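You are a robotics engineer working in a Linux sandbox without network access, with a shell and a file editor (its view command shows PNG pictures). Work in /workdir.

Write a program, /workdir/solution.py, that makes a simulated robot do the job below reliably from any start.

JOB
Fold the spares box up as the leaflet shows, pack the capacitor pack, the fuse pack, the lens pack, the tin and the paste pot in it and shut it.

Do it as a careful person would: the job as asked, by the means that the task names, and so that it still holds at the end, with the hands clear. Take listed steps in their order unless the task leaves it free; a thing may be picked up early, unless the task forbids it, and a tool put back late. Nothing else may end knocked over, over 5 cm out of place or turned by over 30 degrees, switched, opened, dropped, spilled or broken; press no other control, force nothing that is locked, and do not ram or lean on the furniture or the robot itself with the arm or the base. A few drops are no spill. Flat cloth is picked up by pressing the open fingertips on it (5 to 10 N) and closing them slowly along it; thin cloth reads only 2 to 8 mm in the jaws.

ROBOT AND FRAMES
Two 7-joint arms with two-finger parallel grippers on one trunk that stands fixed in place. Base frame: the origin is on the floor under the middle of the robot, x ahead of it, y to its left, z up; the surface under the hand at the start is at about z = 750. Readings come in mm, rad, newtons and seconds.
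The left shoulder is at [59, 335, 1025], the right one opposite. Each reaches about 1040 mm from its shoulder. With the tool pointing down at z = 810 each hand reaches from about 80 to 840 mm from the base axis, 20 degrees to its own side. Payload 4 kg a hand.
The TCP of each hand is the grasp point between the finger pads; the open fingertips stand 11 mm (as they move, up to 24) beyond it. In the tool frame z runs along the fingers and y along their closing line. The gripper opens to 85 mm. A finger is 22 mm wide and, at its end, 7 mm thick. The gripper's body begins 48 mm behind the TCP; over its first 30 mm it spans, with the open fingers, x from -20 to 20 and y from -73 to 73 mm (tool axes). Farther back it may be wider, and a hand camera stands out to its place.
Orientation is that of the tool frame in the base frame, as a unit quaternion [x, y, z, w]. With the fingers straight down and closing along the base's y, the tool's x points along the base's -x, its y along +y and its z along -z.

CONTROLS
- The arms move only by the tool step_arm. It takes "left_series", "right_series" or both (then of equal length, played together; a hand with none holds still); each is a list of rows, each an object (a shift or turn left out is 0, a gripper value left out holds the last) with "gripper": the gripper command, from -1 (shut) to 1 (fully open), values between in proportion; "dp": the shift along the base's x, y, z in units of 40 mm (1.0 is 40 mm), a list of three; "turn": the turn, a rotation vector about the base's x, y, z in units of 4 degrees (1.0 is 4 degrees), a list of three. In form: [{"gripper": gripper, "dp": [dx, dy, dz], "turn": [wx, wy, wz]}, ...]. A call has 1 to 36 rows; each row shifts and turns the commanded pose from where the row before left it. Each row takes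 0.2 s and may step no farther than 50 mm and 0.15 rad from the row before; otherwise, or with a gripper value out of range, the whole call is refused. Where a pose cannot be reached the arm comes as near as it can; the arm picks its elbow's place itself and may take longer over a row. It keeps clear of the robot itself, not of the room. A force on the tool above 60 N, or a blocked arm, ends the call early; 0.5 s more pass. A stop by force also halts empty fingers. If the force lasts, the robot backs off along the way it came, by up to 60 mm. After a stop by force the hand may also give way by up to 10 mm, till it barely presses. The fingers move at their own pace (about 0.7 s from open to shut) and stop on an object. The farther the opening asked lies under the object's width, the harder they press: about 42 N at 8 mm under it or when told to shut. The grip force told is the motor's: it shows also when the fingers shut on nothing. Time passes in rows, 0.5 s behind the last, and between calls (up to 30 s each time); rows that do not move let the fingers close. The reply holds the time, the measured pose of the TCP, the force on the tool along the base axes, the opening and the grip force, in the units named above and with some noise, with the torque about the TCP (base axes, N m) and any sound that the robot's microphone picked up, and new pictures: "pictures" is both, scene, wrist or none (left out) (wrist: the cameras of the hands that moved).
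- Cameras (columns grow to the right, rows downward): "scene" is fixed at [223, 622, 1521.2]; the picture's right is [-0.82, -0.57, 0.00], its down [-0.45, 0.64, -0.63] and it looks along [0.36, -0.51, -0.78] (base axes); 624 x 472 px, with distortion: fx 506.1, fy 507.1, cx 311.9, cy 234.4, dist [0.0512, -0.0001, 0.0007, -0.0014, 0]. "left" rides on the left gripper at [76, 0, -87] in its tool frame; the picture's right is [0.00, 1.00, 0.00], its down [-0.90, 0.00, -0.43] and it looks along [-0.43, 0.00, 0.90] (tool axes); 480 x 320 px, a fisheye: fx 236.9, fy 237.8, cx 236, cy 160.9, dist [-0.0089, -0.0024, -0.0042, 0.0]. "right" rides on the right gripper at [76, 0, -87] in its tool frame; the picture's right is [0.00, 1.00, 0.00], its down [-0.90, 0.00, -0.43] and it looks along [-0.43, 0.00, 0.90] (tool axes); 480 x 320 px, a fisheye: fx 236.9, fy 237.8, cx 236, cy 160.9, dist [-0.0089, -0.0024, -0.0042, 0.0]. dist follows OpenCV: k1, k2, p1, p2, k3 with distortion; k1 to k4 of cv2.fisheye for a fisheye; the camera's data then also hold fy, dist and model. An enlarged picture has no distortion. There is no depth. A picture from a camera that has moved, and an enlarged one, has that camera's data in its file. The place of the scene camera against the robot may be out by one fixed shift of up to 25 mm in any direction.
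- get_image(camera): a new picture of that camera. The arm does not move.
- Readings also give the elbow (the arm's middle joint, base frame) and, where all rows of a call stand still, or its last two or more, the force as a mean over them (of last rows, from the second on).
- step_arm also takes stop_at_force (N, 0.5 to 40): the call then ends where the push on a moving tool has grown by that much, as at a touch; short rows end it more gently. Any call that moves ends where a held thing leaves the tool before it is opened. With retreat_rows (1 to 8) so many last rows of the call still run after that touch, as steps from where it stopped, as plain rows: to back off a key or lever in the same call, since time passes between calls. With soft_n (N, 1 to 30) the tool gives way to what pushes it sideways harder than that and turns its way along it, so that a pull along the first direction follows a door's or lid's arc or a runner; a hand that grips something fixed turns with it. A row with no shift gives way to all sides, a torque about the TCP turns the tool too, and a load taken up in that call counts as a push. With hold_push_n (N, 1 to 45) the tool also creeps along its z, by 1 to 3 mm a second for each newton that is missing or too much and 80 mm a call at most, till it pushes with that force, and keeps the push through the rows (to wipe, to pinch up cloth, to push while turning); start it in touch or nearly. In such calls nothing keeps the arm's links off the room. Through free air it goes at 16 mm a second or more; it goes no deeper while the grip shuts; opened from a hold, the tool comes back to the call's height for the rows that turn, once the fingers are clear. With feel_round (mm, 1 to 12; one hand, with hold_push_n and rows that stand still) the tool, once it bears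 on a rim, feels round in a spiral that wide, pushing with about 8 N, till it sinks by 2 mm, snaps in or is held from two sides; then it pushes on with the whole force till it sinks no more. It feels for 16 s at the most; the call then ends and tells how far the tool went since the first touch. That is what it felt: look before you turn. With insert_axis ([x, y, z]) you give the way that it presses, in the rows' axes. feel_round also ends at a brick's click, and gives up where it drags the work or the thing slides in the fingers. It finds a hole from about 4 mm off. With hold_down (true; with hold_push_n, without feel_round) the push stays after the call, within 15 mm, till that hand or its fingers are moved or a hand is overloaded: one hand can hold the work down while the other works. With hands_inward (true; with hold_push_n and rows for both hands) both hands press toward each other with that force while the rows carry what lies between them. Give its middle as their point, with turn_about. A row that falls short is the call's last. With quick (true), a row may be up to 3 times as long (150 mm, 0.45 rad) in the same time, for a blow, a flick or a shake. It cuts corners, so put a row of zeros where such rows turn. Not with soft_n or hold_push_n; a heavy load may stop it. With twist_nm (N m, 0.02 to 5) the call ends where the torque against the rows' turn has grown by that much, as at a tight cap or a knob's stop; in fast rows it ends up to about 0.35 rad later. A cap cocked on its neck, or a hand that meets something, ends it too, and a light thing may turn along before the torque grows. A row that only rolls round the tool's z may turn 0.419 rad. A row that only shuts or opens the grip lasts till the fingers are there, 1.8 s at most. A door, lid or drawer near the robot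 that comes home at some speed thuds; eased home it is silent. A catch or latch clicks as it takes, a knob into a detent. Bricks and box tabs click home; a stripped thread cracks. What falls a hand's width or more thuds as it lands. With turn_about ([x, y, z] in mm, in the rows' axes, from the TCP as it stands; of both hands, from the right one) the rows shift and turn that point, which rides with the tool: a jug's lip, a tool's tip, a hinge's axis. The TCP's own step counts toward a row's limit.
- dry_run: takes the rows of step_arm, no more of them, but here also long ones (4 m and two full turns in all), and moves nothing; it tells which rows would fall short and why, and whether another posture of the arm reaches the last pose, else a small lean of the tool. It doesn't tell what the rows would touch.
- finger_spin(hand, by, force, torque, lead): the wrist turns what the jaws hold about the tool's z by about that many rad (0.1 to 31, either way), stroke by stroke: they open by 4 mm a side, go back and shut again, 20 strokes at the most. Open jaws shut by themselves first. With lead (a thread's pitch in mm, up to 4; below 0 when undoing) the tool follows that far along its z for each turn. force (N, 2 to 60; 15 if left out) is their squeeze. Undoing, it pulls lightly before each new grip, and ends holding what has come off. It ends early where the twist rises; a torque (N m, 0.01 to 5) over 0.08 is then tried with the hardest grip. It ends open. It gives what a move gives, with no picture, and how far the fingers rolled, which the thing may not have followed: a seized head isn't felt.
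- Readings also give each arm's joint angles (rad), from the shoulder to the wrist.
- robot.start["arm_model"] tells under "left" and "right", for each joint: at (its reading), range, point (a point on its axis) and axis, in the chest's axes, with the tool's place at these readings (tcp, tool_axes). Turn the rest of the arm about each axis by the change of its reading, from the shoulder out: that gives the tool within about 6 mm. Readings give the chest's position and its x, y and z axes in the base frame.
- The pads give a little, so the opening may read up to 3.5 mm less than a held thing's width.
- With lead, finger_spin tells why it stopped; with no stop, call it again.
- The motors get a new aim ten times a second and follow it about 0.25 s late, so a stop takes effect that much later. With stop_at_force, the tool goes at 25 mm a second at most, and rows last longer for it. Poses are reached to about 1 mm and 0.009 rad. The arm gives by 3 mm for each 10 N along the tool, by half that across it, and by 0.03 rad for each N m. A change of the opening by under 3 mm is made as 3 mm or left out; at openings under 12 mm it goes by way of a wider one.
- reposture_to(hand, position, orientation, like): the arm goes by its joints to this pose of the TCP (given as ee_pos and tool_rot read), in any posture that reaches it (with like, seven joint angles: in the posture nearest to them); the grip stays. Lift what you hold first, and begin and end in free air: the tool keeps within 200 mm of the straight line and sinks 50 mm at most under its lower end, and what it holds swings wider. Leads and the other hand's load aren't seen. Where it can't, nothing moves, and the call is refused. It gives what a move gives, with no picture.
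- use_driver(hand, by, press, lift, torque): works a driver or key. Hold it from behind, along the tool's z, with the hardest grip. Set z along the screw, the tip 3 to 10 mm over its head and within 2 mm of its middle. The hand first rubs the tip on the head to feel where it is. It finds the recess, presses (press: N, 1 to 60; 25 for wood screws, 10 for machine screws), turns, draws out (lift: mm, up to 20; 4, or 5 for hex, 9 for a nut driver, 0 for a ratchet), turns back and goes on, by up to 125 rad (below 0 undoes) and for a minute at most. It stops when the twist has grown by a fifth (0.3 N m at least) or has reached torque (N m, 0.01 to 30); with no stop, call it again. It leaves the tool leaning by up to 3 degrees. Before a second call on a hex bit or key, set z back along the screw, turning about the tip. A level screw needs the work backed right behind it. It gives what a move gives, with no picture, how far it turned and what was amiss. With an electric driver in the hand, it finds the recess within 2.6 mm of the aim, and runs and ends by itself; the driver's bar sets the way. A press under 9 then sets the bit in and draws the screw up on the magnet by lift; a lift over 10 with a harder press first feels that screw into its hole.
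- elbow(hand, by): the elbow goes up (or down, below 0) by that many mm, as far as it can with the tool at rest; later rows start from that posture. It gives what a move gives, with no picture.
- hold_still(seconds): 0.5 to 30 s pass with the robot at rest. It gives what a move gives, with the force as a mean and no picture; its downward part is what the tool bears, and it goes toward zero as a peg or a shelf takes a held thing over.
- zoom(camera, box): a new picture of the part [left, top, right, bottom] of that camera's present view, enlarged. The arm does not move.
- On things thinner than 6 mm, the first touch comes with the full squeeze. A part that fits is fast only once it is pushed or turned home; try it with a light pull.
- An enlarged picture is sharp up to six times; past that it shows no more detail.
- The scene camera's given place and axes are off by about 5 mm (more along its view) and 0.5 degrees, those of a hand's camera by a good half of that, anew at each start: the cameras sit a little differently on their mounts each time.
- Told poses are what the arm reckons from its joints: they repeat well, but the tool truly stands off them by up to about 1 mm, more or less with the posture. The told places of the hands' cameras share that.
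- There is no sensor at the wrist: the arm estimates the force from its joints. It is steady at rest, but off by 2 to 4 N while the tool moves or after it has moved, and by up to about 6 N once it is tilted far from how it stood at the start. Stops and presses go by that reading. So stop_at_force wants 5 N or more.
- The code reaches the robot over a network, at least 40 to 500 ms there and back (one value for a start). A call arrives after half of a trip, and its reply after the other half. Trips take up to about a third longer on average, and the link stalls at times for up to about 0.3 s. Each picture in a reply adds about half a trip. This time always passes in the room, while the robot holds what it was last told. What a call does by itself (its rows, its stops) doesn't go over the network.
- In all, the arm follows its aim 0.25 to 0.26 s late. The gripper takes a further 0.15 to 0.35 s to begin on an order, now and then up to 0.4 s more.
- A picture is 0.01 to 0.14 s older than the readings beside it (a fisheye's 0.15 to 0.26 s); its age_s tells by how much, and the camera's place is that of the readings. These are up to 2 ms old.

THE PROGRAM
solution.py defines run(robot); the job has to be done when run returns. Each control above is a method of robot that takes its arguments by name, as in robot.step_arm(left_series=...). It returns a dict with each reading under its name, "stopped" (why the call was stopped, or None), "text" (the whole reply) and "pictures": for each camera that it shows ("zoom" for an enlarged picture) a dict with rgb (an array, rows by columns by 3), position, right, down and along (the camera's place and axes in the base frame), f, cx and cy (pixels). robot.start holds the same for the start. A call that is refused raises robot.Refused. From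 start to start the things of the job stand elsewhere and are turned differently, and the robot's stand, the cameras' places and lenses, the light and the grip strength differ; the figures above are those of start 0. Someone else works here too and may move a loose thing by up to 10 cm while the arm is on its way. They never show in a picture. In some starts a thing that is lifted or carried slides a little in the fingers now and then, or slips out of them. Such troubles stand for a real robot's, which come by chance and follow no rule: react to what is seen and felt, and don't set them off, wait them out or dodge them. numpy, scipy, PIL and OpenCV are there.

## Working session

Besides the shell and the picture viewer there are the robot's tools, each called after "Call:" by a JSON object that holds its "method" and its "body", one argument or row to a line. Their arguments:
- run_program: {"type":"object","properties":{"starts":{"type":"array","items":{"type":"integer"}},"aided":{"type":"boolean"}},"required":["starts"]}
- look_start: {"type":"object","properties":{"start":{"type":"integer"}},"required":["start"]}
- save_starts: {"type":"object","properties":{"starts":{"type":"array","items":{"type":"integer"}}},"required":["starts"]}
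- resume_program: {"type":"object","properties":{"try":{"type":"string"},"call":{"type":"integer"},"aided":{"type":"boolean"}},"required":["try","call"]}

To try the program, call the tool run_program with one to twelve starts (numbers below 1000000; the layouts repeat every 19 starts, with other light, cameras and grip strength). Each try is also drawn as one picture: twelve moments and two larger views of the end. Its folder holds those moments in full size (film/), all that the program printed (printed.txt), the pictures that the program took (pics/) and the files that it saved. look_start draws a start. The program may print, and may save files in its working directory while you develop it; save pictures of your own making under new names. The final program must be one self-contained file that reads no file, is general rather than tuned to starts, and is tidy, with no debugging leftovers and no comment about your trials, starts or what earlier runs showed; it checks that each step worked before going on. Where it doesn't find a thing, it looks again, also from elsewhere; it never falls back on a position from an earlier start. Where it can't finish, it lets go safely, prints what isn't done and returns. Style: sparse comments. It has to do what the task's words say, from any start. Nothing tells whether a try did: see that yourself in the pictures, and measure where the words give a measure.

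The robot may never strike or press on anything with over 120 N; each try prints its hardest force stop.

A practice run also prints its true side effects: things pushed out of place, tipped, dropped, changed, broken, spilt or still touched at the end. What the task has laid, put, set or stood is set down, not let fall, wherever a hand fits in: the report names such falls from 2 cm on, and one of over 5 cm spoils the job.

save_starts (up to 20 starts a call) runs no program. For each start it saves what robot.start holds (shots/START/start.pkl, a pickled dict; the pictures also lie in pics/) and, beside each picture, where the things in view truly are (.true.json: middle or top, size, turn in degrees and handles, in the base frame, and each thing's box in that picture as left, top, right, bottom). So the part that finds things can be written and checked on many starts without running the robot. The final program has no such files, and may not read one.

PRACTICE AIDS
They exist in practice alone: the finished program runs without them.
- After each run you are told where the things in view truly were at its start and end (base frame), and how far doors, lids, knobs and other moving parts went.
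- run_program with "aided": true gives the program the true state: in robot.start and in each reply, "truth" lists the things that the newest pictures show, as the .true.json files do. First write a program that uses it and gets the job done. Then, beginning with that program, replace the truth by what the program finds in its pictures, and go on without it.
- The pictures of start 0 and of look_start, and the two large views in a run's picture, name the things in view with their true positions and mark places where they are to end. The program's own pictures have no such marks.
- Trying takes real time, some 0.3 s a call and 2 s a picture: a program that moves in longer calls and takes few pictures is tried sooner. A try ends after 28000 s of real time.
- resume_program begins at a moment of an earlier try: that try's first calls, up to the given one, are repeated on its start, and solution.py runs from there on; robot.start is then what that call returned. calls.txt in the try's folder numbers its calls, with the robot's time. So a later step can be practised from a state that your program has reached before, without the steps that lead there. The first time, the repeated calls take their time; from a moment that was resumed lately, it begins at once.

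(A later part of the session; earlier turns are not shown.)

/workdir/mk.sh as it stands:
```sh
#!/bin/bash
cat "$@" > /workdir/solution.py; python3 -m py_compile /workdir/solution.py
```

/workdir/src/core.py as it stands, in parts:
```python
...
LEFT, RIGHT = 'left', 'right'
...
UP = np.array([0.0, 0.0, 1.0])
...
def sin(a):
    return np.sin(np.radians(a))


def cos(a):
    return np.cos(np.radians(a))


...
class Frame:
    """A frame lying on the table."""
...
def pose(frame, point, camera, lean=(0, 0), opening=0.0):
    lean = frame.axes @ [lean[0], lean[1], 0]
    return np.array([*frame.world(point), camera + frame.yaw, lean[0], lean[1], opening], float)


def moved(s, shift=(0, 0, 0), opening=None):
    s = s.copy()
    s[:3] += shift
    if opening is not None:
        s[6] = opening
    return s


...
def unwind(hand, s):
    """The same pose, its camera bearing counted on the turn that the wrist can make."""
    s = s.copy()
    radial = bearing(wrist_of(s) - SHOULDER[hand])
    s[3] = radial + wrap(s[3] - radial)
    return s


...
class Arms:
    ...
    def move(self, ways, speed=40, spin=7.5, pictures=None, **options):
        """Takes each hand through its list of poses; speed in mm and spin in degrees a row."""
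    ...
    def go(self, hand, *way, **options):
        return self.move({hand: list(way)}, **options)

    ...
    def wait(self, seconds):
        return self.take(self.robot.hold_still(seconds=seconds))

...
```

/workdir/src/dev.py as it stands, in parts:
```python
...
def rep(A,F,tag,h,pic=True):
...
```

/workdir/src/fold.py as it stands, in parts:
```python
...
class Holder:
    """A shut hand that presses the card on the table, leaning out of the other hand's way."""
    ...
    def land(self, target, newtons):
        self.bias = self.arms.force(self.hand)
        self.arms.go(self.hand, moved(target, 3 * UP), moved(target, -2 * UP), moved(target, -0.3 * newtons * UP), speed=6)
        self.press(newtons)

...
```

```bash
cd /workdir; for i in 8 9 10 11 12 13 14 15 16; do echo "#### f$i"; cat exp/f$i.py; done
```

```text
#### f8
DEBUG=True
def jaws(F,a,b,x=0):
    a,b=np.array(a,float),np.array(b,float); d=b-a; c=(a+b)/2
    return pose(F,(x,*c),0,(0,-bearing(d)),np.linalg.norm(d))
def run(robot):
    A=Arms(robot); F=true_frame(robot); F=Frame(425.0,140.2,-33.5)
    A.reposture(RIGHT,pose(WORLD,(420,-200,250),0,opening=85))
    f=Flap(F,(-101.5,20),180,45,0)
    H=Holder(A,RIGHT); hp=H.at(F,(30,-25),-45)
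    A.travel({LEFT:f.at(51,12),RIGHT:moved(hp,10*UP)})
    H.land(hp,35)
    break_crease(A,LEFT,f,12)
    overfold(A,LEFT,f,151,6)
    f=Flap(F,(101.5,-20),0,45,180)
    H=Holder(A,LEFT); hp=H.at(F,(-30,25),110)
    A.travel({RIGHT:f.at(51,12),LEFT:moved(hp,10*UP)})
    H.land(hp,35)
    break_crease(A,RIGHT,f,12)
    overfold(A,RIGHT,f,151,6)
    fold_ear(A,RIGHT,F,1,-1,90)
    fold_ear(A,RIGHT,F,-1,-1,0)
    def W(y,z,x=0): return pose(F,(x,y,z),0)
    X=-96.2-11
    A.travel({RIGHT:W(-154,10,X-6)},65)
    A.go(RIGHT,W(-154,4,X-6),W(-154,-2.5,X-6),speed=5); floor=F.local(A.measured(RIGHT)[:3])[2]-0.5
    A.go(RIGHT,W(-154,floor,X-4),W(-154,floor,X+5),speed=3.5); rep(A,F,'feel',RIGHT,0); e=F.local(A.measured(RIGHT)[:3])[0]
    arc=lambda a: W(-71.5-3-79.5*cos(a),floor+79.5*sin(a),e+8)
    A.go(RIGHT,*[arc(a) for a in (0,0,5,10,15,20,25,30)],speed=4)
    A.go(RIGHT,*[arc(a) for a in range(40,81,10)],speed=10); rep(A,F,'80',RIGHT)
    A.go(RIGHT,moved(arc(80),F.axes@[-15,0,0]),W(-140,85,X-5),W(-175,65,-60),W(-175,30),speed=35); rep(A,F,'off',RIGHT)
    arc=lambda a,dz=10: W(-71.5-93.5*cos(a)-1.5*sin(a)-7+1,1.5+93.5*sin(a)-dz)
    A.go(RIGHT,*[arc(a) for a in (25,32,40,48,56)],*[arc(a,dz) for a,dz in ((64,13),(72,18),(80,24))],W(-82,66),speed=10); rep(A,F,'up',RIGHT)
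    A.go(RIGHT,W(-72,66),speed=6); rep(A,F,'c2',RIGHT)
    A.go(RIGHT,W(-62,66),W(-52,64),speed=6); rep(A,F,'c2',RIGHT)
    A.go(RIGHT,W(-44,57),W(-40,46),speed=6); rep(A,F,'flat',RIGHT)
    A.go(RIGHT,W(-38,34),speed=6); rep(A,F,'c3',RIGHT)
    A.go(RIGHT,W(-40,24),speed=6); rep(A,F,'c3b',RIGHT)
    A.wait(2)
    A.go(RIGHT,W(-36,45),W(-36,70),W(-50,100),speed=15); rep(A,F,'rest',RIGHT)
#### f9
DEBUG=True
def run(robot):
    A=Arms(robot); F=Frame(427.7,140.2,-33.0)
    def W(y,z,x=0): return pose(F,(x,y,z),0)
    A.goal[RIGHT]=unwind(RIGHT,pose(Frame(425.0,140.2,-33.5),(0,-175,30),0))
    for s in (-1,1):
        A.travel({RIGHT:W(-45,32,s*122)},75)
        A.go(RIGHT,W(-45,32,s*111),speed=4); rep(A,F,'nudge',RIGHT)
        A.go(RIGHT,W(-45,32,s*120)); rep(A,F,'left',RIGHT)
    A.travel({RIGHT:W(-175,30)},75)
    arc=lambda a,dz=10: W(-71.5-93.5*cos(a)-1.5*sin(a)-7+1,1.5+93.5*sin(a)-dz)
    A.go(RIGHT,*[arc(a) for a in (25,32,40,48,56)],*[arc(a,dz) for a,dz in ((64,12),(72,15),(80,18))],W(-80,76),speed=10); rep(A,F,'up',RIGHT)
    A.go(RIGHT,W(-68,76),W(-58,73),speed=6); rep(A,F,'c2 30',RIGHT)
    A.go(RIGHT,W(-49,62),speed=6); rep(A,F,'c2 60',RIGHT)
    A.go(RIGHT,W(-46,47),speed=6); rep(A,F,'flat',RIGHT)
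    A.go(RIGHT,W(-48,36),speed=6); rep(A,F,'c3 25',RIGHT)
    A.go(RIGHT,W(-50,29),speed=6); rep(A,F,'c3 50',RIGHT)
    A.go(RIGHT,W(-54,24),speed=6); rep(A,F,'c3 70',RIGHT)
    A.wait(2)
    A.go(RIGHT,W(-44,40),W(-40,70),W(-50,100),speed=15); rep(A,F,'rest',RIGHT)
#### f10
DEBUG=True
def jaws(F,a,b,x=0):
    a,b=np.array(a,float),np.array(b,float); d=b-a; c=(a+b)/2
    return pose(F,(x,*c),0,(0,-bearing(d)),np.linalg.norm(d))
def run(robot):
    A=Arms(robot); F=Frame(427.7,140.2,-33.0)
    def W(y,z,x=0): return pose(F,(x,y,z),0)
    A.goal[RIGHT]=unwind(RIGHT,W(-54,24))
    for y,z in ((-54,19),(-55,14),(-58,10),(-62,8)):
        A.go(RIGHT,W(y,z),speed=6); rep(A,F,'c3',RIGHT)
    A.wait(2)
    A.go(RIGHT,W(-44,30),W(-40,70),W(-50,100),speed=15); rep(A,F,'rest',RIGHT)
#### f11
DEBUG=True
def jaws(F,a,b,x=0):
    a,b=np.array(a,float),np.array(b,float); d=b-a; c=(a+b)/2
    return pose(F,(x,*c),0,(0,-bearing(d)),np.linalg.norm(d))
def run(robot):
    A=Arms(robot); F=Frame(427.7,140.2,-33.0)
    def W(y,z,x=0): return pose(F,(x,y,z),0)
    A.goal[RIGHT]=unwind(RIGHT,W(-50,100))
    A.go(RIGHT,jaws(F,(-135,60),(-82,116)),jaws(F,(-112,24),(-60,82))); rep(A,F,'set',RIGHT)
    A.go(RIGHT,jaws(F,(-71,28),(-22,82)),speed=10); rep(A,F,'wall',RIGHT)
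    A.go(RIGHT,jaws(F,(-71,28),(-27,56)),speed=5,spin=5); rep(A,F,'on',RIGHT)
    for a,b in (((-71,28),(-32,35)),((-71,25),(-42,25)),((-71,21),(-54,21))):
        A.go(RIGHT,jaws(F,a,b),speed=3,spin=4); rep(A,F,'down w%.1f'%A.opening(RIGHT),RIGHT)
    A.go(RIGHT,W(-68,21),W(-68,21),W(-68,21),W(-68,21)); rep(A,F,'shut w%.1f'%A.opening(RIGHT),RIGHT)
    A.wait(1); rep(A,F,'shut w%.1f'%A.opening(RIGHT),RIGHT,0)
    A.go(RIGHT,moved(W(-68,21),opening=40)); rep(A,F,'open',RIGHT)
    A.go(RIGHT,moved(W(-68,100),opening=40)); rep(A,F,'rest',RIGHT)
#### f12
DEBUG=True
def run(robot):
    A=Arms(robot); F=Frame(427.7,140.2,-33.0)
    def W(y,z,w=0,x=0): return pose(F,(x,y,z),0,opening=w)
    A.goal[RIGHT]=unwind(RIGHT,W(-68,21,40))
    A.go(RIGHT,W(-57,21,40),W(-57,7,36),speed=6); rep(A,F,'low',RIGHT)
    A.go(RIGHT,W(-60,7,26),speed=3); rep(A,F,'w%.1f'%A.opening(RIGHT),RIGHT)
    A.go(RIGHT,W(-64,7,16),speed=3); rep(A,F,'w%.1f'%A.opening(RIGHT),RIGHT)
    A.go(RIGHT,W(-68,7),W(-68,7),W(-68,7),W(-68,7)); rep(A,F,'shut w%.1f'%A.opening(RIGHT),RIGHT)
    A.wait(1); rep(A,F,'shut w%.1f'%A.opening(RIGHT),RIGHT)
    A.go(RIGHT,W(-68,7,30)); rep(A,F,'open',RIGHT)
    A.go(RIGHT,W(-68,100,30)); rep(A,F,'rest',RIGHT)
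#### f13
DEBUG=True
def run(robot):
    A=Arms(robot); F=Frame(427.7,140.2,-33.0)
    def W(y,z,w=0,x=0): return pose(F,(x,y,z),0,opening=w)
    A.goal[RIGHT]=unwind(RIGHT,W(-68,100,30))
    A.go(LEFT,moved(A.goal[LEFT],25*UP)); A.resync(LEFT)
    A.move({LEFT:[moved(A.goal[LEFT],60*UP),pose(F,(-140,110,90),0)],RIGHT:[pose(F,(0,-68,80),0,(0,-15))]})
    H=Holder(A,RIGHT); hp=pose(F,(0,-68,48),0,(0,-15))
    H.land(hp,25); rep(A,F,'seat',RIGHT)
    fold_ear(A,LEFT,F,-1,1,0)
    fold_ear(A,LEFT,F,1,1,0)
    def L(x,y,z): return pose(F,(x,y,z),0)
    X=-133.5-11
    A.go(RIGHT,moved(hp,10*UP)); A.resync(RIGHT)
    hp=H.at(F,(0,35),-90)
    A.travel({LEFT:L(X-6,180,10),RIGHT:moved(hp,10*UP)},75)
    H.land(hp,35)
    A.go(LEFT,L(X-6,180,4),L(X-6,180,-2.5),speed=5); floor=F.local(A.measured(LEFT)[:3])[2]-0.5
    A.go(LEFT,L(X-4,180,floor),L(X+5,180,floor),speed=3.5); rep(A,F,'feel',LEFT,0); e=F.local(A.measured(LEFT)[:3])[0]
    arc=lambda a: L(e+7,71.5+3+105.5*cos(a),floor+105.5*sin(a))
    A.go(LEFT,*[arc(a) for a in (0,0,4,8,12,16,20,25,30)],speed=4); rep(A,F,'30',LEFT)
    A.go(LEFT,*[arc(a) for a in range(40,81,10)],speed=10); rep(A,F,'80',LEFT)
    A.go(LEFT,moved(arc(80),F.axes@[-25,0,0])); rep(A,F,'off',LEFT); A.look('scene'); rep(A,F,'off',RIGHT)
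#### f14
DEBUG=True
def run(robot):
    A=Arms(robot); F=Frame(428.5,140.2,-33.0)
    def L(x,y,z): return pose(F,(x,y,z),0)
    X=-101.5-11; Y=106
    A.travel({LEFT:L(X-6,Y,10)},60)
    A.go(LEFT,L(X-6,Y,4),L(X-6,Y,-2.5),speed=5); floor=F.local(A.measured(LEFT)[:3])[2]-0.5
    A.go(LEFT,L(X-4,Y,floor),L(X+5,Y,floor),speed=3.5); rep(A,F,'feel',LEFT,0); e=F.local(A.measured(LEFT)[:3])[0]
    r=Y-71.5+3
    arc=lambda a: L(e+14,71.5-3+r*cos(a),floor+(r+5)*sin(a))
    A.go(LEFT,*[arc(a) for a in (0,0,8,16,24,32)],speed=4); rep(A,F,'32',LEFT)
    A.go(LEFT,*[arc(a) for a in (40,48,55)],speed=5); rep(A,F,'55',LEFT)
    A.go(LEFT,moved(arc(55),F.axes@[-65,0,0]),speed=15); rep(A,F,'off',LEFT)
    R=214.5
    arc=lambda a: L(0,71.5+R*cos(a)+1.5*sin(a)+6,1.5+R*sin(a)-10)
    A.go(LEFT,L(-175,300,30),L(0,305,20))
    A.go(LEFT,*[arc(a) for a in np.linspace(10,50,7)],speed=20); rep(A,F,'50',LEFT)
    A.go(LEFT,*[arc(a) for a in np.linspace(56,96,7)],speed=20); rep(A,F,'96',LEFT)
    A.go(LEFT,*[arc(a) for a in np.linspace(90,38,7)],moved(arc(38),F.axes@[0,15,30]),speed=35); rep(A,F,'rest',LEFT)
    A.go(RIGHT,moved(A.goal[RIGHT],25*UP)); A.resync(RIGHT)
    H=Holder(A,RIGHT)
    spot=lambda a,s=80: H.at(F,(0,71.5+s*cos(a)-1.5*sin(a)),-90,1.5+s*sin(a)+1.5*cos(a))
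    A.move({LEFT:[L(-150,260,170),L(-170,196,120)],RIGHT:[moved(spot(70),20*UP),spot(60)]}); rep(A,F,'near',RIGHT)
    A.go(RIGHT,*[spot(a) for a in np.linspace(55,6,8)],speed=10); rep(A,F,'down',RIGHT)
    H.land(spot(0),35); rep(A,F,'flat',RIGHT); rep(A,F,'flat',LEFT)
#### f15
DEBUG=True
def run(robot):
    A=Arms(robot); F=Frame(429.5,139.5,-33.0)
    def L(x,y,z): return pose(F,(x,y,z),0)
    def N(x,y,z): return pose(F,(x,y,z),90)
    R=214.5
    arc=lambda a,n=5: N(0,71.5+(R-n)*cos(a)+1.5*sin(a)+11,max(1,1.5+R*sin(a)-12))
    A.go(LEFT,L(-165,150,70),N(0,310,70),N(0,305,2))
    A.go(LEFT,*[arc(a) for a in (3,3,5,8,12,16,20)],speed=8); rep(A,F,'20',LEFT)
    A.go(LEFT,*[arc(a) for a in np.linspace(26,50,5)],speed=20); rep(A,F,'50',LEFT)
    A.go(LEFT,*[arc(a,3) for a in np.linspace(56,96,7)],speed=20); rep(A,F,'96',LEFT)
    A.go(LEFT,*[arc(a,0) for a in np.linspace(90,38,7)],moved(arc(38,0),F.axes@[0,15,30]),speed=35); rep(A,F,'rest',LEFT)
    A.go(RIGHT,moved(A.goal[RIGHT],25*UP)); A.resync(RIGHT)
    H=Holder(A,RIGHT)
    spot=lambda a,s=80: H.at(F,(0,71.5+s*cos(a)-1.5*sin(a)),-60,1.5+s*sin(a)+1.5*cos(a))
    A.move({LEFT:[L(-150,260,170),L(-170,196,120)],RIGHT:[moved(spot(70),20*UP),spot(60)]}); rep(A,F,'near',RIGHT)
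    A.go(RIGHT,*[spot(a) for a in np.linspace(55,6,8)],speed=10); rep(A,F,'down',RIGHT)
    H.land(spot(0),35); rep(A,F,'flat',RIGHT); rep(A,F,'flat',LEFT)
    for f,a,t in ((Flap(F,(-97,196),180,36.5,0),160,5),(Flap(F,(97,196),0,36.5,0),160,5),(Flap(F,(0,249.5),90,36.5,90),105,0)):
        A.travel({LEFT:f.at(42.5,12)},60) if f.out[0]<0.5 else A.go(LEFT,moved(A.goal[LEFT],20*UP),L(0,240,70),moved(f.at(42.5,12),55*UP),f.at(42.5,12))
        break_crease(A,LEFT,f,11)
        bend(A,LEFT,f,a,4,t)
    A.go(LEFT,N(0,330,200))
    A.go(RIGHT,*[spot(a) for a in np.linspace(0,60,9)],speed=8); rep(A,F,'free',RIGHT);rep(A,F,'free',LEFT)
#### f16
DEBUG=True
def run(robot):
    A=Arms(robot); F=Frame(429,139.7,-33.0)
    def K(y,z,lean=22): return pose(F,(0,y+11*cos(lean),z-11*sin(lean)),90,(0,lean))
    def rise(a):
        m=min(22,90-a)
        return K(71.5+177*cos(a)+1.5*sin(a)-18*sin(m),1.5+177*sin(a)-1.5*cos(a)-18*cos(m))
    def lid(al,s,gap=0,lean=22): return K(71.5-s*cos(al)+(1.5+gap)*sin(al),46.5+s*sin(al)+(1.5+gap)*cos(al),lean)
    def W(y,z,lean=0): return pose(F,(0,y,z),0,(0,lean))
    H=Holder(A,RIGHT); hp=W(-68,48,-20)
    A.move({RIGHT:[moved(hp,50*UP),moved(hp,8*UP)],LEFT:[moved(rise(20),F.axes@[0,50,40]),rise(20)]})
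    H.land(hp,25)
    A.go(LEFT,*[rise(a) for a in range(25,91,8)],speed=20); rep(A,F,'upright',LEFT)
    A.go(LEFT,*[lid(a,115) for a in (85,77,68,60,52)],speed=15); rep(A,F,'52',LEFT)
    A.go(RIGHT,moved(hp,6*UP),W(-125,75,-10),W(-125,110)); rep(A,F,'R off',RIGHT)
    A.go(LEFT,*[lid(a,115) for a in (45,37,30,23)],speed=12); rep(A,F,'23',LEFT); rep(A,F,'  ',RIGHT)
    A.go(LEFT,lid(22,17,1.5),speed=15); rep(A,F,'hinge',LEFT)
    A.go(LEFT,moved(lid(22,17),-8*UP),speed=4); rep(A,F,'press',LEFT); rep(A,F,'  ',RIGHT)
    def flap(al,th,r=22,push=0):
        d=th-al
        y=71.5-133*cos(al)-r*cos(d)-(4.5-push)*sin(d); z=46.5+133*sin(al)-r*sin(d)+(4.5-push)*cos(d)
        return W(y-4,z-3)
    A.go(RIGHT,flap(22,30),*[flap(22,t,push=3*(t-50)/50) for t in (45,60,75,90,102)],speed=6); rep(A,F,'flap',RIGHT)
    A.move({RIGHT:[flap(a,100,push=3) for a in (18,15,12)],LEFT:[moved(lid(a,17,0,a),-8*UP) for a in (18,15,12)]},speed=5); rep(A,F,'in',RIGHT)
    A.go(RIGHT,W(-80,58),W(-80,90),W(-45,85),speed=15); rep(A,F,'over',RIGHT)
    A.move({RIGHT:[W(-48,60),W(-50,43)],LEFT:[moved(lid(a,17,0,a),-8*UP) for a in (6,0)]},speed=6); rep(A,F,'shut',RIGHT)
    A.wait(3)
    A.move({RIGHT:[W(-50,60),W(-120,130)],LEFT:[lid(0,17,10,0),lid(0,-40,90,0)]}); rep(A,F,'free',RIGHT); A.wait(5); rep(A,F,'free',RIGHT)
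```

View /workdir/start0/pics/000_scene.png

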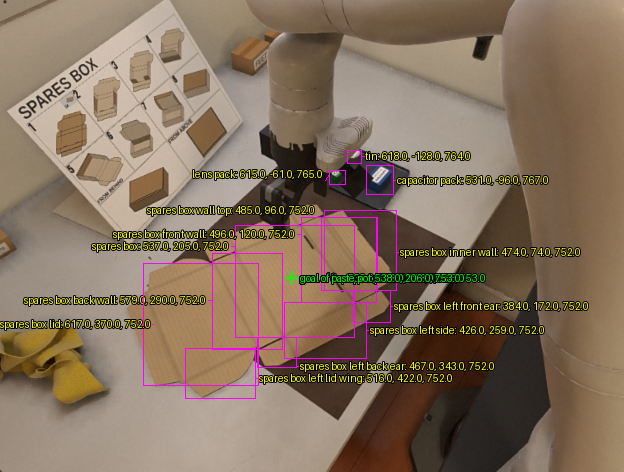

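```bash
cd /workdir; cat runs/036_start9/printed.txt; cat runs/034_start9/printed.txt; cat tmp/sheet.py; ls runs/036_start9 runs/036_start9/pics; python3 tmp/sheet.py 034 '*' 4
```

```text
upright t339 l[ -0.2  85.8 157. ] F[ 0.6  2.2 -0.1] box 429 140 753/-33/1 Fwall=90 Iwall=98 LLwing=92 Lside=90 lid=20 Lflap=49 RLwing=92 Rside=89 Wtop=81
52 t342 l[ -0.2  11.8 134.8] F[-0.3  2.7  1.9] box 429 140 752/-33/1 lid=37 Lflap=46
R off t344 r[   0.5 -125.9  109.4] F[0.3 0.2 0.4] box 351 19 752/-33/0 Bwall=51 lid=16 RBear=86
23 t346 l[ -0.3 -23.7  88.7] F[0.7 2.7 1.3] box 348 15 752/-33/0 Bwall=56 LBear=87
   t346 r[   0.4 -125.7  109.5] F[ 0.4 -0.   0.4] box 348 15 752/-33/0 
hinge t349 l[-0.4 67.3 51.8] F[1.6 0.2 1.4] box 348 15 752/-33/0 Bwall=40 lid=14
press t350 l[-0.  67.1 41.9] F[0.3 0.5 2.6] box 348 15 752/-33/0 
   t350 r[   0.3 -125.6  109.5] F[0.4 0.1 0.6] box 348 15 752/-33/0 
flap t355 r[  0.6 -61.3  71.7] F[-1.4  0.7 -0.2] box 348 15 752/-33/0 
in t357 r[  0.4 -65.3  49.5] F[-0.4  0.6  0.4] box 348 15 752/-33/0 
over t359 r[  0.5 -45.   84.7] F[-1.6  0.  -0.2] box 348 15 752/-33/0 
shut t361 r[  1.5 -49.6  46.2] F[-1.  -4.1  7.3] box 348 15 752/-33/0 Bwall=34 LBear=85 lid=30 RBear=84
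free t367 r[  -0.1 -120.7  130.1] F[-1.6  0.  -0.8] box 349 16 752/-33/0 Bwall=40 lid=14
free t372 r[   0.2 -120.3  129.5] F[-1.6  0.3 -0.5] box 349 16 752/-33/0 
20 t234 l[ -0.6 284.6  64.4] F[-1.4  9.5  1.5] box 430 139 752/-33/0 Bwall=15 Fwall=89 Iwall=98 LBear=84 Lside=90 lid=6 RBear=82 Rside=90 Wtop=81
50 t237 l[ -0.8 218.7 153.8] F[ 0.2  4.8 -0.7] box 430 139 752/-33/0 Bwall=29 lid=26 Lflap=3
96 t240 l[ -0.8  62.1 202.9] F[-0.1  1.7  0.1] box 430 139 752/-33/0 Bwall=76 LBear=89 RBear=88
rest t243 l[ -0.7 267.9 151.7] F[-2.3  1.6 -0.9] box 430 139 752/-33/0 Bwall=30 LBear=85 lid=10 RBear=83
  note t246: ['right hand out of reach, approached as far as the arm can: row 11 (row 11: joint 7 at its end (1 is at the shoulder); short by 2.0 mm and 0.07 rad)']
near t252 r[ -5.6 119.6  76.3] F[-0.9  0.3 -0.3] box 429 140 752/-33/0 
down t255 r[ -5.  159.5  16.1] F[ 1.   0.2 -0.2] box 433 146 782/-33/25 Bwall=26
flat t259 r[ -5.3 160.6   7.1] F[ 0.4 -1.8 29.2] box 436 151 796/-33/33 lid=7
flat t259 l[-170.   196.2  120.1] F[-0.6  2.1  1.1] box 436 151 796/-33/33 
  floor -0.5 edge -0.9 push 10.5
kick 22.9 t267 l[-139.2  196.7   17.9] F[-22.8   4.6   6.8] box 436 151 796/-33/33 LLwing=28
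back t269 l[-151.2  196.7    1.9] F[0.7 1.7 1.5] box 436 151 796/-33/33 LLwing=9
over t273 l[-85.1 196.5  12.4] F[-2.9  0.5  6.6] box 436 151 796/-33/33 LLwing=157
rest t281 l[-125.5  196.7   49.9] F[-0.7  0.7 -0.7] box 436 151 796/-33/33 LLwing=92
  floor -0.1 edge 1.4 push 10.3
kick 11.9 t290 l[137.2 196.6  25.2] F[11.9  3.   4.5] box 436 151 796/-33/33 RLwing=42
back t292 l[150.3 196.9   1.8] F[-0.8  1.3  1.8] box 436 151 796/-33/33 RLwing=17
over t296 l[ 87.  196.5  13.7] F[3.4 0.5 4.7] box 436 151 796/-33/33 RLwing=155
rest t305 l[125.5 196.3  49.1] F[-0.5  1.9 -1.6] box 436 151 796/-33/33 RLwing=92
  floor -0.6 edge 1.3 push 10.4
kick 15.3 t315 l[  0.1 291.2  21.6] F[ 0.4 16.5  3.4] box 436 151 796/-33/33 Lflap=37
back t317 l[  0.2 304.5   1.7] F[0.6 1.6 2.1] box 436 151 796/-33/33 Lflap=14
over t320 l[  0.9 258.4  26.8] F[-0.9  8.2  0.8] box 436 151 796/-33/33 Lflap=100
rest t322 l[  1.4 292.4  43.4] F[-1.6  1.4 -0.3] box 436 151 796/-33/33 Lflap=50
free t329 r[ -5.7 119.1  76.6] F[-0.1  0.1 -1.3] box 429 140 752/-33/0 
free t329 l[  1.3 331.2 199.1] F[-3.   2.7  0.4] box 429 140 752/-33/0 
import sys,glob,cv2,numpy as np,os
# sheet.py run [pattern] [cols] [first] [last]
d=sorted(glob.glob('runs/*'))[-1] if sys.argv[1]=='-' else glob.glob('runs/%03d_*'%int(sys.argv[1]))[0]
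pat=sys.argv[2] if len(sys.argv)>2 else '*'
cols=int(sys.argv[3]) if len(sys.argv)>3 else 3
fs=[f for f in sorted(glob.glob(d+'/pics/*.png')) if any(p=='*' or p in os.path.basename(f) for p in pat.split(',')) and not os.path.basename(f).startswith('000')]
if len(sys.argv)>4: fs=fs[int(sys.argv[4]):int(sys.argv[5]) if len(sys.argv)>5 else None]
W=int(os.environ.get('W',480)); H=W*3//4
ims=[]
for f in fs:
    im=cv2.imread(f); s=min(W/im.shape[1],H/im.shape[0]); im=cv2.resize(im,None,fx=s,fy=s,interpolation=cv2.INTER_AREA if s<1 else cv2.INTER_CUBIC)
    o=np.zeros((H,W,3),np.uint8); o[:im.shape[0],:im.shape[1]]=im[:H,:W]
    cv2.putText(o,os.path.basename(f)[:-4],(3,14),0,0.5,(0,255,255),1); ims.append(o)
while len(ims)%cols: ims.append(ims[0]*0)
cv2.imwrite('tmp/a.png',np.vstack([np.hstack(ims[i:i+cols]) for i in range(0,len(ims),cols)]))
print(d,len(fs))
runs/036_start9:
calls.txt
film
film.png
log.txt
pics
printed.txt
solution.py

runs/036_start9/pics:
266_left.json
266_left.png
272_left.json
272_left.png
274_left.json
274_left.png
276_right.json
276_right.png
279_left.json
279_left.png
280_right.json
280_right.png
282_left.json
282_left.png
284_left.json
284_left.png
285_right.json
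285_right.png
287_right.json
287_right.png
289_right.json
289_right.png
291_right.json
291_right.png
293_right.json
293_right.png
297_right.json
297_right.png
299_right.json
299_right.png
runs/034_start9 23
```

```bash
cd /workdir; W=400 python3 tmp/sheet.py 036 '*' 4 0 8; cp tmp/a.png tmp/b.png; python3 - <<'E'
import cv2
im=cv2.imread('start0/pics/000_scene.png'); 
E
ls shots/0/pics pics | head -30
```

```text
runs/036_start9 8
pics:

shots/0/pics:
000_left.json
000_left.png
000_left.true.json
000_right.json
000_right.png
000_right.true.json
000_scene.json
000_scene.png
000_scene.true.json
```

View /workdir/tmp/b.png

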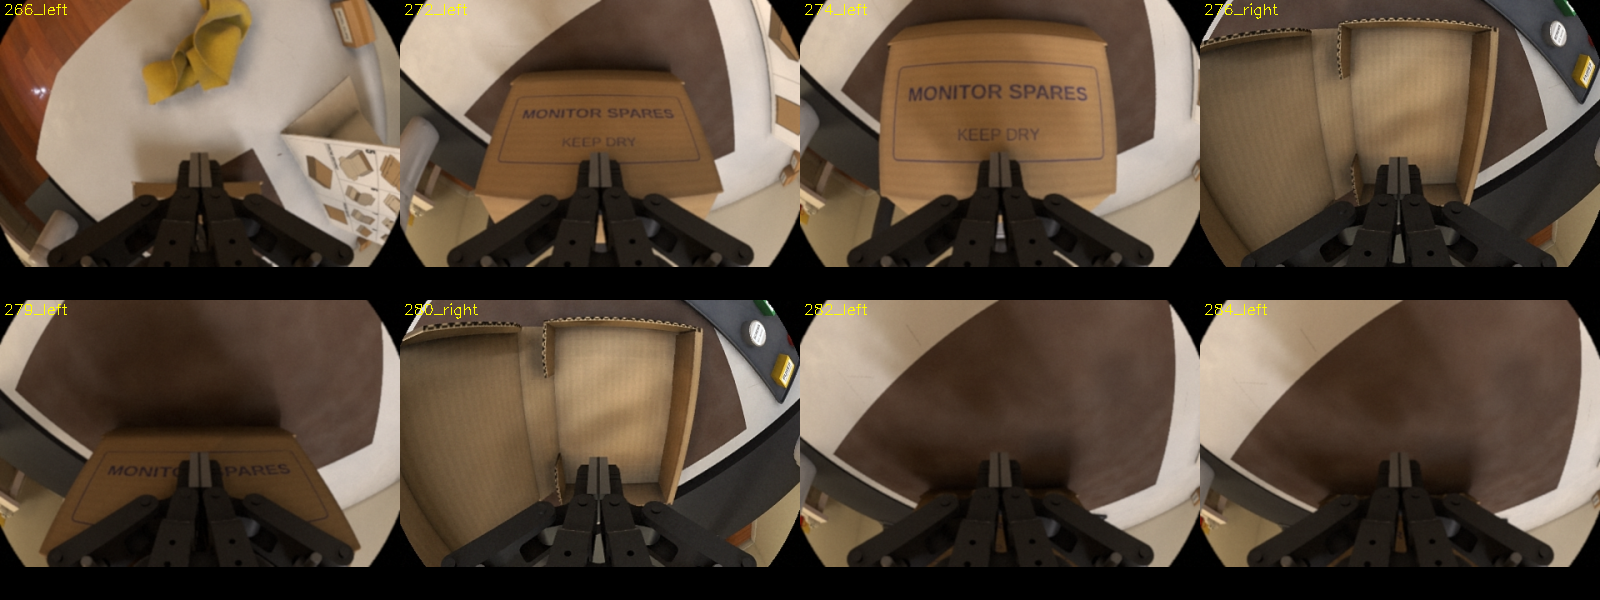

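```bash
cd /workdir; cat > exp/f17.py <<'E'
DEBUG=True
def run(robot):
    A=Arms(robot); F=Frame(429,139.7,-33.0)
    def K(y,z,lean=22): return pose(F,(0,y+11*cos(lean),z-11*sin(lean)),90,(0,lean))
    def J(y,z,lean=15): return pose(F,(0,y-11*cos(lean),z-11*sin(lean)),90,(0,-lean))
    def rise(a):
        m=min(22,90-a)
        return K(71.5+177*cos(a)+1.5*sin(a)-18*sin(m),1.5+177*sin(a)-1.5*cos(a)-18*cos(m))
    def lid(al,s,gap=0,lean=28): return K(71.5-s*cos(al)+(1.5+gap)*sin(al),46.5+s*sin(al)+(1.5+gap)*cos(al),lean)
    H=Holder(A,RIGHT); hp=pose(F,(0,-68+11*cos(35),48+11*sin(35)),90,(0,-35))
    A.move({RIGHT:[moved(hp,50*UP),moved(hp,8*UP)],LEFT:[moved(rise(20),F.axes@[0,50,40]),rise(20)]})
    H.land(hp,20); rep(A,F,'hold',RIGHT)
    A.go(LEFT,*[rise(a) for a in range(25,91,8)],speed=20); rep(A,F,'upright',LEFT)
    A.go(LEFT,*[lid(a,s) for a,s in ((85,110),(77,95),(68,80),(60,65),(52,55))],speed=12); rep(A,F,'52',LEFT)
    A.go(LEFT,*[lid(a,s,g) for a,s,g in ((45,48,-1),(37,40,-1.5),(30,32,-2))],speed=6); rep(A,F,'30',LEFT); rep(A,F,'  ',RIGHT)
    A.go(LEFT,lid(28,17,-3),speed=6); rep(A,F,'hinge',LEFT)
    A.go(LEFT,moved(lid(28,17,-3),-6*UP),speed=4); rep(A,F,'press',LEFT); rep(A,F,'  ',RIGHT)
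    def flap(al,th,r=28,push=0):
        d=th-al
        y=71.5-133*cos(al)-r*cos(d)-1.5*sin(d); z=46.5+133*sin(al)-r*sin(d)+1.5*cos(d)
        c=np.array([71.5-y,46.5-z]); c=c/np.linalg.norm(c)*push
        return J(y+c[0],z+c[1])
    A.go(RIGHT,moved(hp,6*UP),J(-100,70,35),J(-100,115),moved(flap(28,48),8*UP)); rep(A,F,'R over',RIGHT)
    A.go(RIGHT,flap(28,48),flap(24,48),speed=5); rep(A,F,'touch',RIGHT)
    A.go(RIGHT,*[flap(24,t,push=p) for t,p in ((50,2),(60,4),(75,4))],speed=4); rep(A,F,'75',RIGHT)
    A.go(RIGHT,*[flap(24,t,push=p) for t,p in ((90,4),(104,4))],speed=4); rep(A,F,'104',RIGHT)
    A.go(RIGHT,*[flap(a,104,push=4) for a in (20,17,14.5)],speed=4); rep(A,F,'in',RIGHT)
E
./mk.sh src/core.py src/dev.py src/fold.py exp/f17.py
```

```text
(no output)
```

Call:
{"method": "resume_program", "body": {
  "try": "034_start9",
  "call": 218,
  "aided": true
}}

```text
start 9: the program ran to its end; ended at 361 s after 26 calls; force stops 0; side effects: spares roll is still touched; spares back is still touched; spares lid is still touched; spares flap is still touched; picture: runs/037_start9/film.png
truly, at the start (base frame, mm): spares box middle [425.0, 140.0, 752.0], turned -33.0 degrees; capacitor pack middle [446.0, -188.0, 767.0], turned -65.0 degrees; spares box inside top [426.0, 142.0, 753.0], turned -33.0 degrees; fuse pack middle [281.0, -240.0, 764.0], turned -58.0 degrees; lens pack middle [386.0, -255.0, 765.0], turned -67.0 degrees; tin middle [354.0, -196.0, 764.0], turned -56.0 degrees; paste pot middle [314.0, -301.0, 766.0], turned -56.0 degrees; spares box front wall middle [373.0, 62.0, 752.0], turned to -0.0 degrees (shut 90.0, open 0.0); spares box wall top middle [358.0, 40.0, 752.0], turned to -0.0 degrees (shut 90.0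, open 0.0); spares box inner wall middle [344.0, 19.0, 752.0], turned to 0.0 degrees (shut 90.0, open 0.0); spares box right front ear middle [475.0, -9.0, 752.0], turned to -0.0 degrees (shut 90.0, open 0.0); spares box left front ear middle [268.0, 128.0, 752.0], turned to 0.0 degrees (shut 90.0, open 0.0); spares box right side middle [528.0, 72.0, 752.0], turned to -0.0 degrees (shut 90.0, open 0.0); spares box left side middle [321.0, 209.0, 752.0], turned to 0.0 degrees (shut 90.0, open 0.0); spares box back wall middle [477.0, 219.0, 752.0], turned to -0.0 degrees (shut 90.0, open 0.0); black parts tray middle [371.0, -227.0, 755.0], turned -62.0 degrees
truly, at the end (base frame, mm): fuse pack middle [281.0, -240.0, 764.0], turned -58.0 degrees; lens pack middle [386.0, -255.0, 765.0], turned -67.0 degrees; tin middle [354.0, -196.0, 764.0], turned -56.0 degrees; paste pot middle [314.0, -301.0, 766.0], turned -56.0 degrees; spares box lid flap middle [399.0, 94.0, 813.0], turned to 103.4 degrees (shut 90.0, open 0.0); spares box wall top middle [392.0, 83.0, 797.0], turned to 81.4 degrees (shut 90.0, open 0.0); spares box inner wall middle [394.0, 86.0, 776.0], turned to 97.6 degrees (shut 90.0, open 0.0); spares box back wall middle [470.0, 201.0, 774.0], turned to 87.4 degrees (shut 90.0, open 0.0); spares box front wall middle [390.0, 80.0, 774.0], turned to 89.4 degrees (shut 90.0, open 0.0); spares box lid middle [435.0, 148.0, 814.0], turned to 77.5 degrees (shut 90.0, open 0.0); spares box right lid wing middle [511.0, 89.0, 798.0], turned to 91.9 degrees (shut 90.0, open 0.0); spares box left lid wing middle [351.0, 195.0, 798.0], turned to 92.2 degrees (shut 90.0, open 0.0); spares box right side middle [515.0, 84.0, 774.0], turned to 88.9 degrees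 (shut 90.0, open 0.0); spares box left side middle [345.0, 196.0, 774.0], turned to 89.9 degrees (shut 90.0, open 0.0); black parts tray middle [371.0, -227.0, 755.0], turned -62.0 degrees; yellow cloth middle [654.0, 472.0, 772.0], its own corners [[544.0, 441.0, 751.0], [667.0, 436.0, 751.0], [698.0, 553.0, 751.0], [625.0, 418.0, 772.0]], 18% lying open
truly, parts that move: spares box front wall turns from 90 (shut) to 0 (open) degrees: -0 at the start, -0 to 90.6 on the way, 89.4 at the end; spares box wall top turns from 90 (shut) to 0 (open) degrees: -0 at the start, -0 to 81.4 on the way, 81.4 at the end; spares box inner wall turns from 90 (shut) to 0 (open) degrees: 0 at the start, 0 to 98.1 on the way, 97.6 at the end; spares box right front ear turns from 90 (shut) to 0 (open) degrees: -0 at the start, -0 to -0 on the way, -0 at the end; spares box left front ear turns from 90 (shut) to 0 (open) degrees: 0 at the start, 0 to 0 on the way, 0 at the end; spares box right side turns from 90 (shut) to 0 (open) degrees: -0 at the start, -0 to 89.2 on the way, 88.9 at the end; spares box left side turns from 90 (shut) to 0 (open) degrees: 0 at the start, 0 to 90.1 on the way, 89.9 at the end; spares box back wall turns from 90 (shut) to 0 (open) degrees: -0 at the start, -0 to 90.6 on the way, 87.4 at the end
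hold t337 r[  1.6 -57.4  54.6] F[-0.3 -1.  17.3] box 429 140 752/-33/0 Fwall=91 Iwall=98 LLwing=92 Lside=90 lid=7 Lflap=49 RLwing=92 Rside=89 Wtop=81
upright t341 l[ -0.2  85.5 157.1] F[-0.   3.2 -2.1] box 429 140 752/-33/0 lid=20
52 t344 l[-0.3 48.6 86.9] F[-1.   2.3  4.1] box 429 140 752/-33/0 Bwall=91 LBear=90 lid=36
30 t346 l[ 0.  52.2 60.7] F[-0.3  1.1 11.2] box 429 140 752/-33/0 lid=58 RBear=90
   t346 r[  1.7 -57.3  54.6] F[-0.4 -1.1 17.2] box 429 140 752/-33/0 
hinge t347 l[ 0.7 65.1 52.8] F[ 0.1  0.3 11.7] box 429 140 752/-33/0 
press t349 l[ 0.7 65.6 51.9] F[-3.3  1.3 23.3] box 429 140 752/-33/0 
   t349 r[  1.7 -57.3  54.6] F[-0.3 -1.  16.5] box 429 140 752/-33/0 
R over t353 r[  1.7 -83.3 105.8] F[-0.6 -0.6  1.1] box 430 140 752/-33/0 lid=62 Lflap=40
touch t355 r[  1.8 -87.2  87. ] F[-1.2  1.   1.3] box 430 140 752/-33/0 lid=65 Lflap=48
75 t357 r[  1.7 -76.4  76.6] F[ 0.5 -2.1  1.8] box 430 140 752/-33/0 Lflap=80
104 t358 r[  1.8 -64.9  69.9] F[ 1.1 -3.   0.8] box 430 140 752/-33/0 Bwall=88 lid=68 Lflap=102
in t360 r[  1.6 -66.7  48.9] F[-0.  -1.8  0.6] box 430 140 752/-34/0 lid=78
```

```bash
cd /workdir; W=480 python3 tmp/sheet.py 037 'right' 3 1; tail -5 runs/037_start9/calls.txt; ls runs/037_start9/film
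```

```text
runs/037_start9 7
240 356.9 s get_image
241 358.3 s step_arm
242 358.4 s get_image
243 360.5 s step_arm
244 360.6 s get_image
00_329s.png
01_329s.png
02_329s.png
03_346s.png
04_346s.png
05_346s.png
06_346s.png
07_346s.png
08_346s.png
09_361s.png
10_361s.png
11_361s.png
```

View /workdir/tmp/a.png

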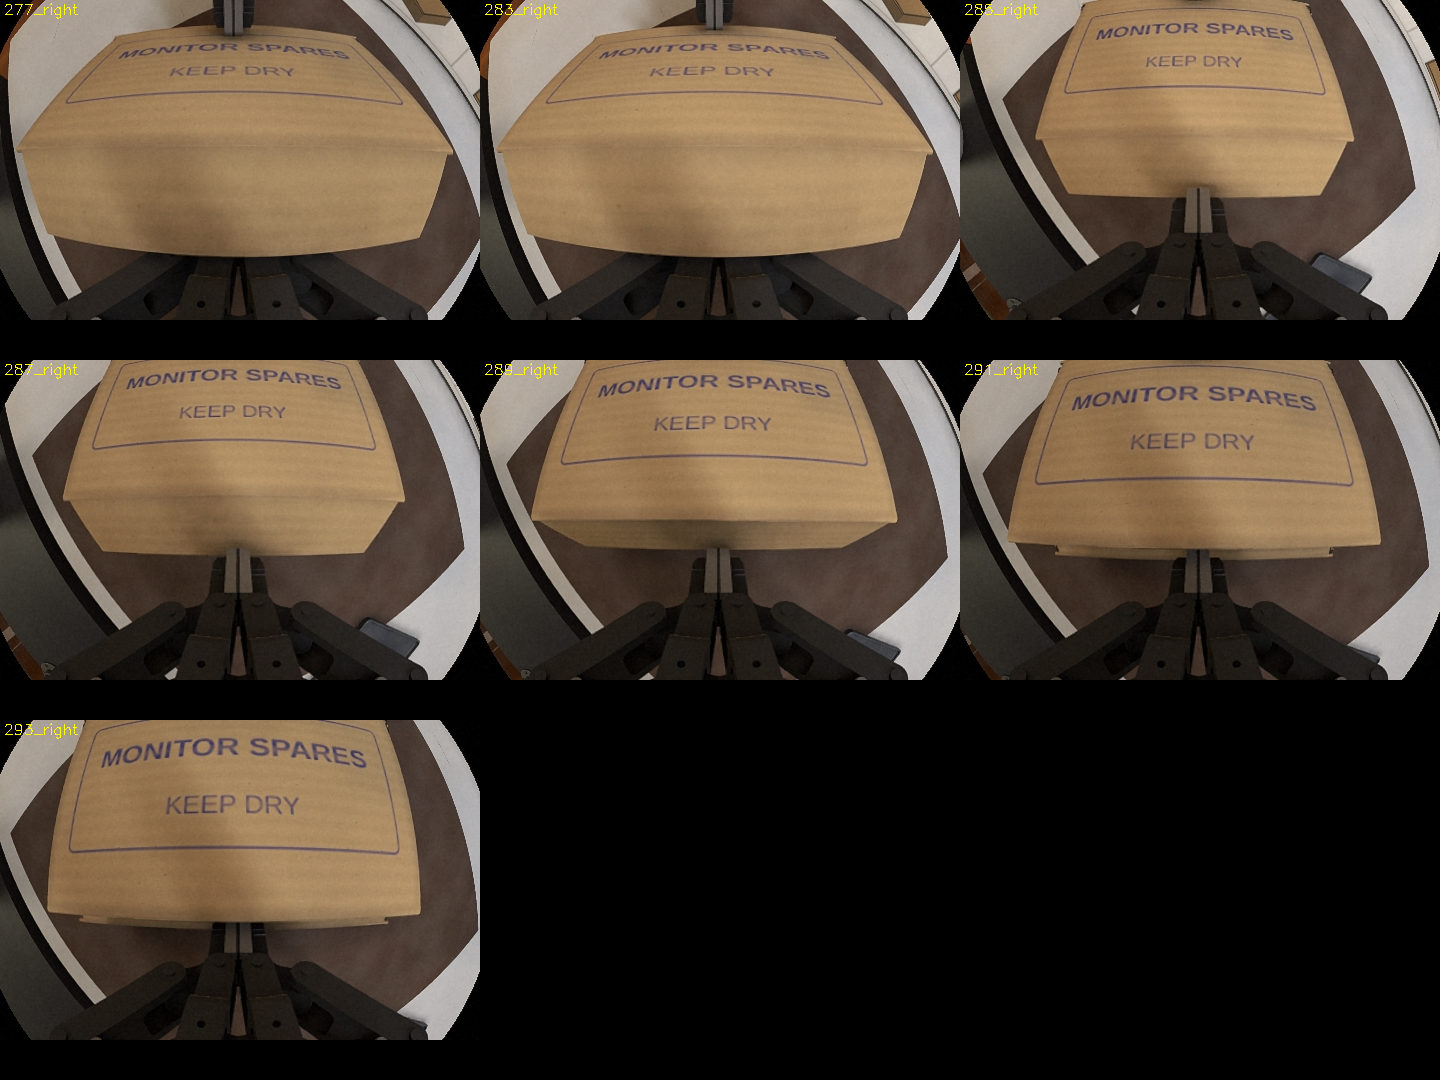

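```bash
cd /workdir; cat > exp/f18.py <<'E'
DEBUG=True
def run(robot):
    A=Arms(robot); F=Frame(429,139.7,-33.0)
    def K(y,z,lean=22): return pose(F,(0,y+11*cos(lean),z-11*sin(lean)),90,(0,lean))
    def J(y,z,lean=15): return pose(F,(0,y-11*cos(lean),z-11*sin(lean)),90,(0,-lean))
    def lid(al,s,gap=0,lean=28): return K(71.5-s*cos(al)+(1.5+gap)*sin(al),46.5+s*sin(al)+(1.5+gap)*cos(al),lean)
    A.goal[LEFT]=unwind(LEFT,moved(lid(28,17,-3),-6*UP))
    A.go(RIGHT,J(-66,54),J(-70,62),speed=8); rep(A,F,'off',RIGHT)
    A.go(RIGHT,J(-70,92),J(-42,88),speed=20); rep(A,F,'over',RIGHT)
    A.go(RIGHT,J(-42,75),J(-43,62),speed=6); rep(A,F,'half',RIGHT)
    A.go(RIGHT,J(-44,50),J(-44,44),speed=4); rep(A,F,'shut',RIGHT)
    A.wait(3)
    A.go(LEFT,lid(28,17,8),lid(0,-40,90)); rep(A,F,'L off',RIGHT)
    A.go(RIGHT,J(-44,55),J(-80,130)); rep(A,F,'free',RIGHT); A.wait(10); rep(A,F,'free',RIGHT); A.wait(20); rep(A,F,'free',RIGHT)
E
./mk.sh src/core.py src/dev.py src/fold.py exp/f18.py
```

```text
(no output)
```

Call:
{"method": "resume_program", "body": {
  "try": "037_start9",
  "call": 244,
  "aided": true
}}

```text
start 9: the program ran to its end; ended at 406 s after 17 calls; force stops 1, the hardest at 64 N; side effects: none; picture: runs/038_start9/film.png
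truly, at the start (base frame, mm): spares box middle [425.0, 140.0, 752.0], turned -33.0 degrees; capacitor pack middle [446.0, -188.0, 767.0], turned -65.0 degrees; spares box inside top [426.0, 142.0, 753.0], turned -33.0 degrees; fuse pack middle [281.0, -240.0, 764.0], turned -58.0 degrees; lens pack middle [386.0, -255.0, 765.0], turned -67.0 degrees; tin middle [354.0, -196.0, 764.0], turned -56.0 degrees; paste pot middle [314.0, -301.0, 766.0], turned -56.0 degrees; spares box front wall middle [373.0, 62.0, 752.0], turned to -0.0 degrees (shut 90.0, open 0.0); spares box wall top middle [358.0, 40.0, 752.0], turned to -0.0 degrees (shut 90.0, open 0.0); spares box inner wall middle [344.0, 19.0, 752.0], turned to 0.0 degrees (shut 90.0, open 0.0); spares box right front ear middle [475.0, -9.0, 752.0], turned to -0.0 degrees (shut 90.0, open 0.0); spares box left front ear middle [268.0, 128.0, 752.0], turned to 0.0 degrees (shut 90.0, open 0.0); spares box right side middle [528.0, 72.0, 752.0], turned to -0.0 degrees (shut 90.0, open 0.0); spares box left side middle [321.0, 209.0, 752.0], turned to 0.0 degrees (shut 90.0, open 0.0); spares box back wall middle [477.0, 219.0, 752.0], turned to -0.0 degrees (shut 90.0, open 0.0); black parts tray middle [371.0, -227.0, 755.0], turned -62.0 degrees
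truly, at the end (base frame, mm): capacitor pack middle [446.0, -188.0, 767.0], turned -65.0 degrees; fuse pack middle [281.0, -240.0, 764.0], turned -58.0 degrees; lens pack middle [386.0, -255.0, 765.0], turned -67.0 degrees; tin middle [354.0, -196.0, 764.0], turned -56.0 degrees; paste pot middle [314.0, -301.0, 766.0], turned -56.0 degrees; spares box lid flap middle [398.0, 91.0, 813.0], turned to 88.2 degrees (shut 90.0, open 0.0); spares box wall top middle [392.0, 83.0, 796.0], turned to 95.1 degrees (shut 90.0, open 0.0); spares box front wall middle [390.0, 80.0, 774.0], turned to 89.3 degrees (shut 90.0, open 0.0); spares box inner wall middle [394.0, 86.0, 774.0], turned to 84.3 degrees (shut 90.0, open 0.0); spares box lid middle [436.0, 149.0, 814.0], turned to 79.4 degrees (shut 90.0, open 0.0); spares box back wall middle [471.0, 201.0, 774.0], turned to 85.6 degrees (shut 90.0, open 0.0); spares box right lid wing middle [513.0, 90.0, 798.0], turned to 91.2 degrees (shut 90.0, open 0.0); spares box left lid wing middle [352.0, 197.0, 798.0], turned to 91.2 degrees (shut 90.0, open 0.0); spares box right side middle [515.0, 84.0, 774.0], turned to 89.8 degrees (shut 90.0, open 0.0); spares box left side middle [345.0, 196.0, 774.0], turned to 89.9 degrees (shut 90.0, open 0.0); yellow cloth middle [654.0, 472.0, 772.0], its own corners [[544.0, 441.0, 751.0], [667.0, 436.0, 751.0], [698.0, 553.0, 751.0], [625.0, 418.0, 772.0]], 18% lying open
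truly, parts that move: spares box front wall turns from 90 (shut) to 0 (open) degrees: -0 at the start, -0 to 90.6 on the way, 89.3 at the end; spares box wall top turns from 90 (shut) to 0 (open) degrees: -0 at the start, -0 to 95.1 on the way, 95.1 at the end; spares box inner wall turns from 90 (shut) to 0 (open) degrees: 0 at the start, 0 to 98.1 on the way, 84.3 at the end; spares box right front ear turns from 90 (shut) to 0 (open) degrees: -0 at the start, -0 to -0 on the way, -0 at the end; spares box left front ear turns from 90 (shut) to 0 (open) degrees: 0 at the start, 0 to 0 on the way, 0 at the end; spares box right side turns from 90 (shut) to 0 (open) degrees: -0 at the start, -0 to 89.8 on the way, 89.8 at the end; spares box left side turns from 90 (shut) to 0 (open) degrees: 0 at the start, 0 to 90.1 on the way, 89.9 at the end; spares box back wall turns from 90 (shut) to 0 (open) degrees: -0 at the start, -0 to 90.6 on the way, 85.6 at the end
off t362 r[ -0.2 -79.8  58.4] F[ 0.6  0.7 -0.1] box 430 140 752/-34/0 Bwall=88 Fwall=89 Iwall=98 LBear=89 LLwing=92 lid=76 Lflap=91 RLwing=92 Wtop=81
over t364 r[ -0.4 -51.7  84.5] F[-0.8 -0.   0.8] box 430 140 752/-34/0 
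half t366 r[ -0.8 -50.7  81.7] F[ -2.7 -12.4  36.6] box 430 140 752/-34/0 Bwall=85 Iwall=86 lid=80 Lflap=88 Wtop=93
  note t368: ['stopped in row 6 (right hand): the force on the tool passed its limit at 64 N (the readings are from after the stop); the commanded pose is now the measured one']
shut t368 r[  0.1 -50.8  82.2] F[-1.4 -2.3  4.7] box 430 140 752/-34/0 Iwall=84 Wtop=95
L off t373 r[  0.  -50.5  82.2] F[-1.4 -2.   5.1] box 430 140 752/-34/0 Lside=90 Rside=90
free t374 r[ -0.4 -89.5 125.2] F[0.9 0.4 0.2] box 430 140 752/-34/0 
free t385 r[ -0.4 -89.6 125.3] F[1.  0.3 0.2] box 430 140 752/-34/0 
free t406 r[ -0.4 -89.6 125.3] F[0.9 0.5 0.2] box 430 140 752/-34/0
```

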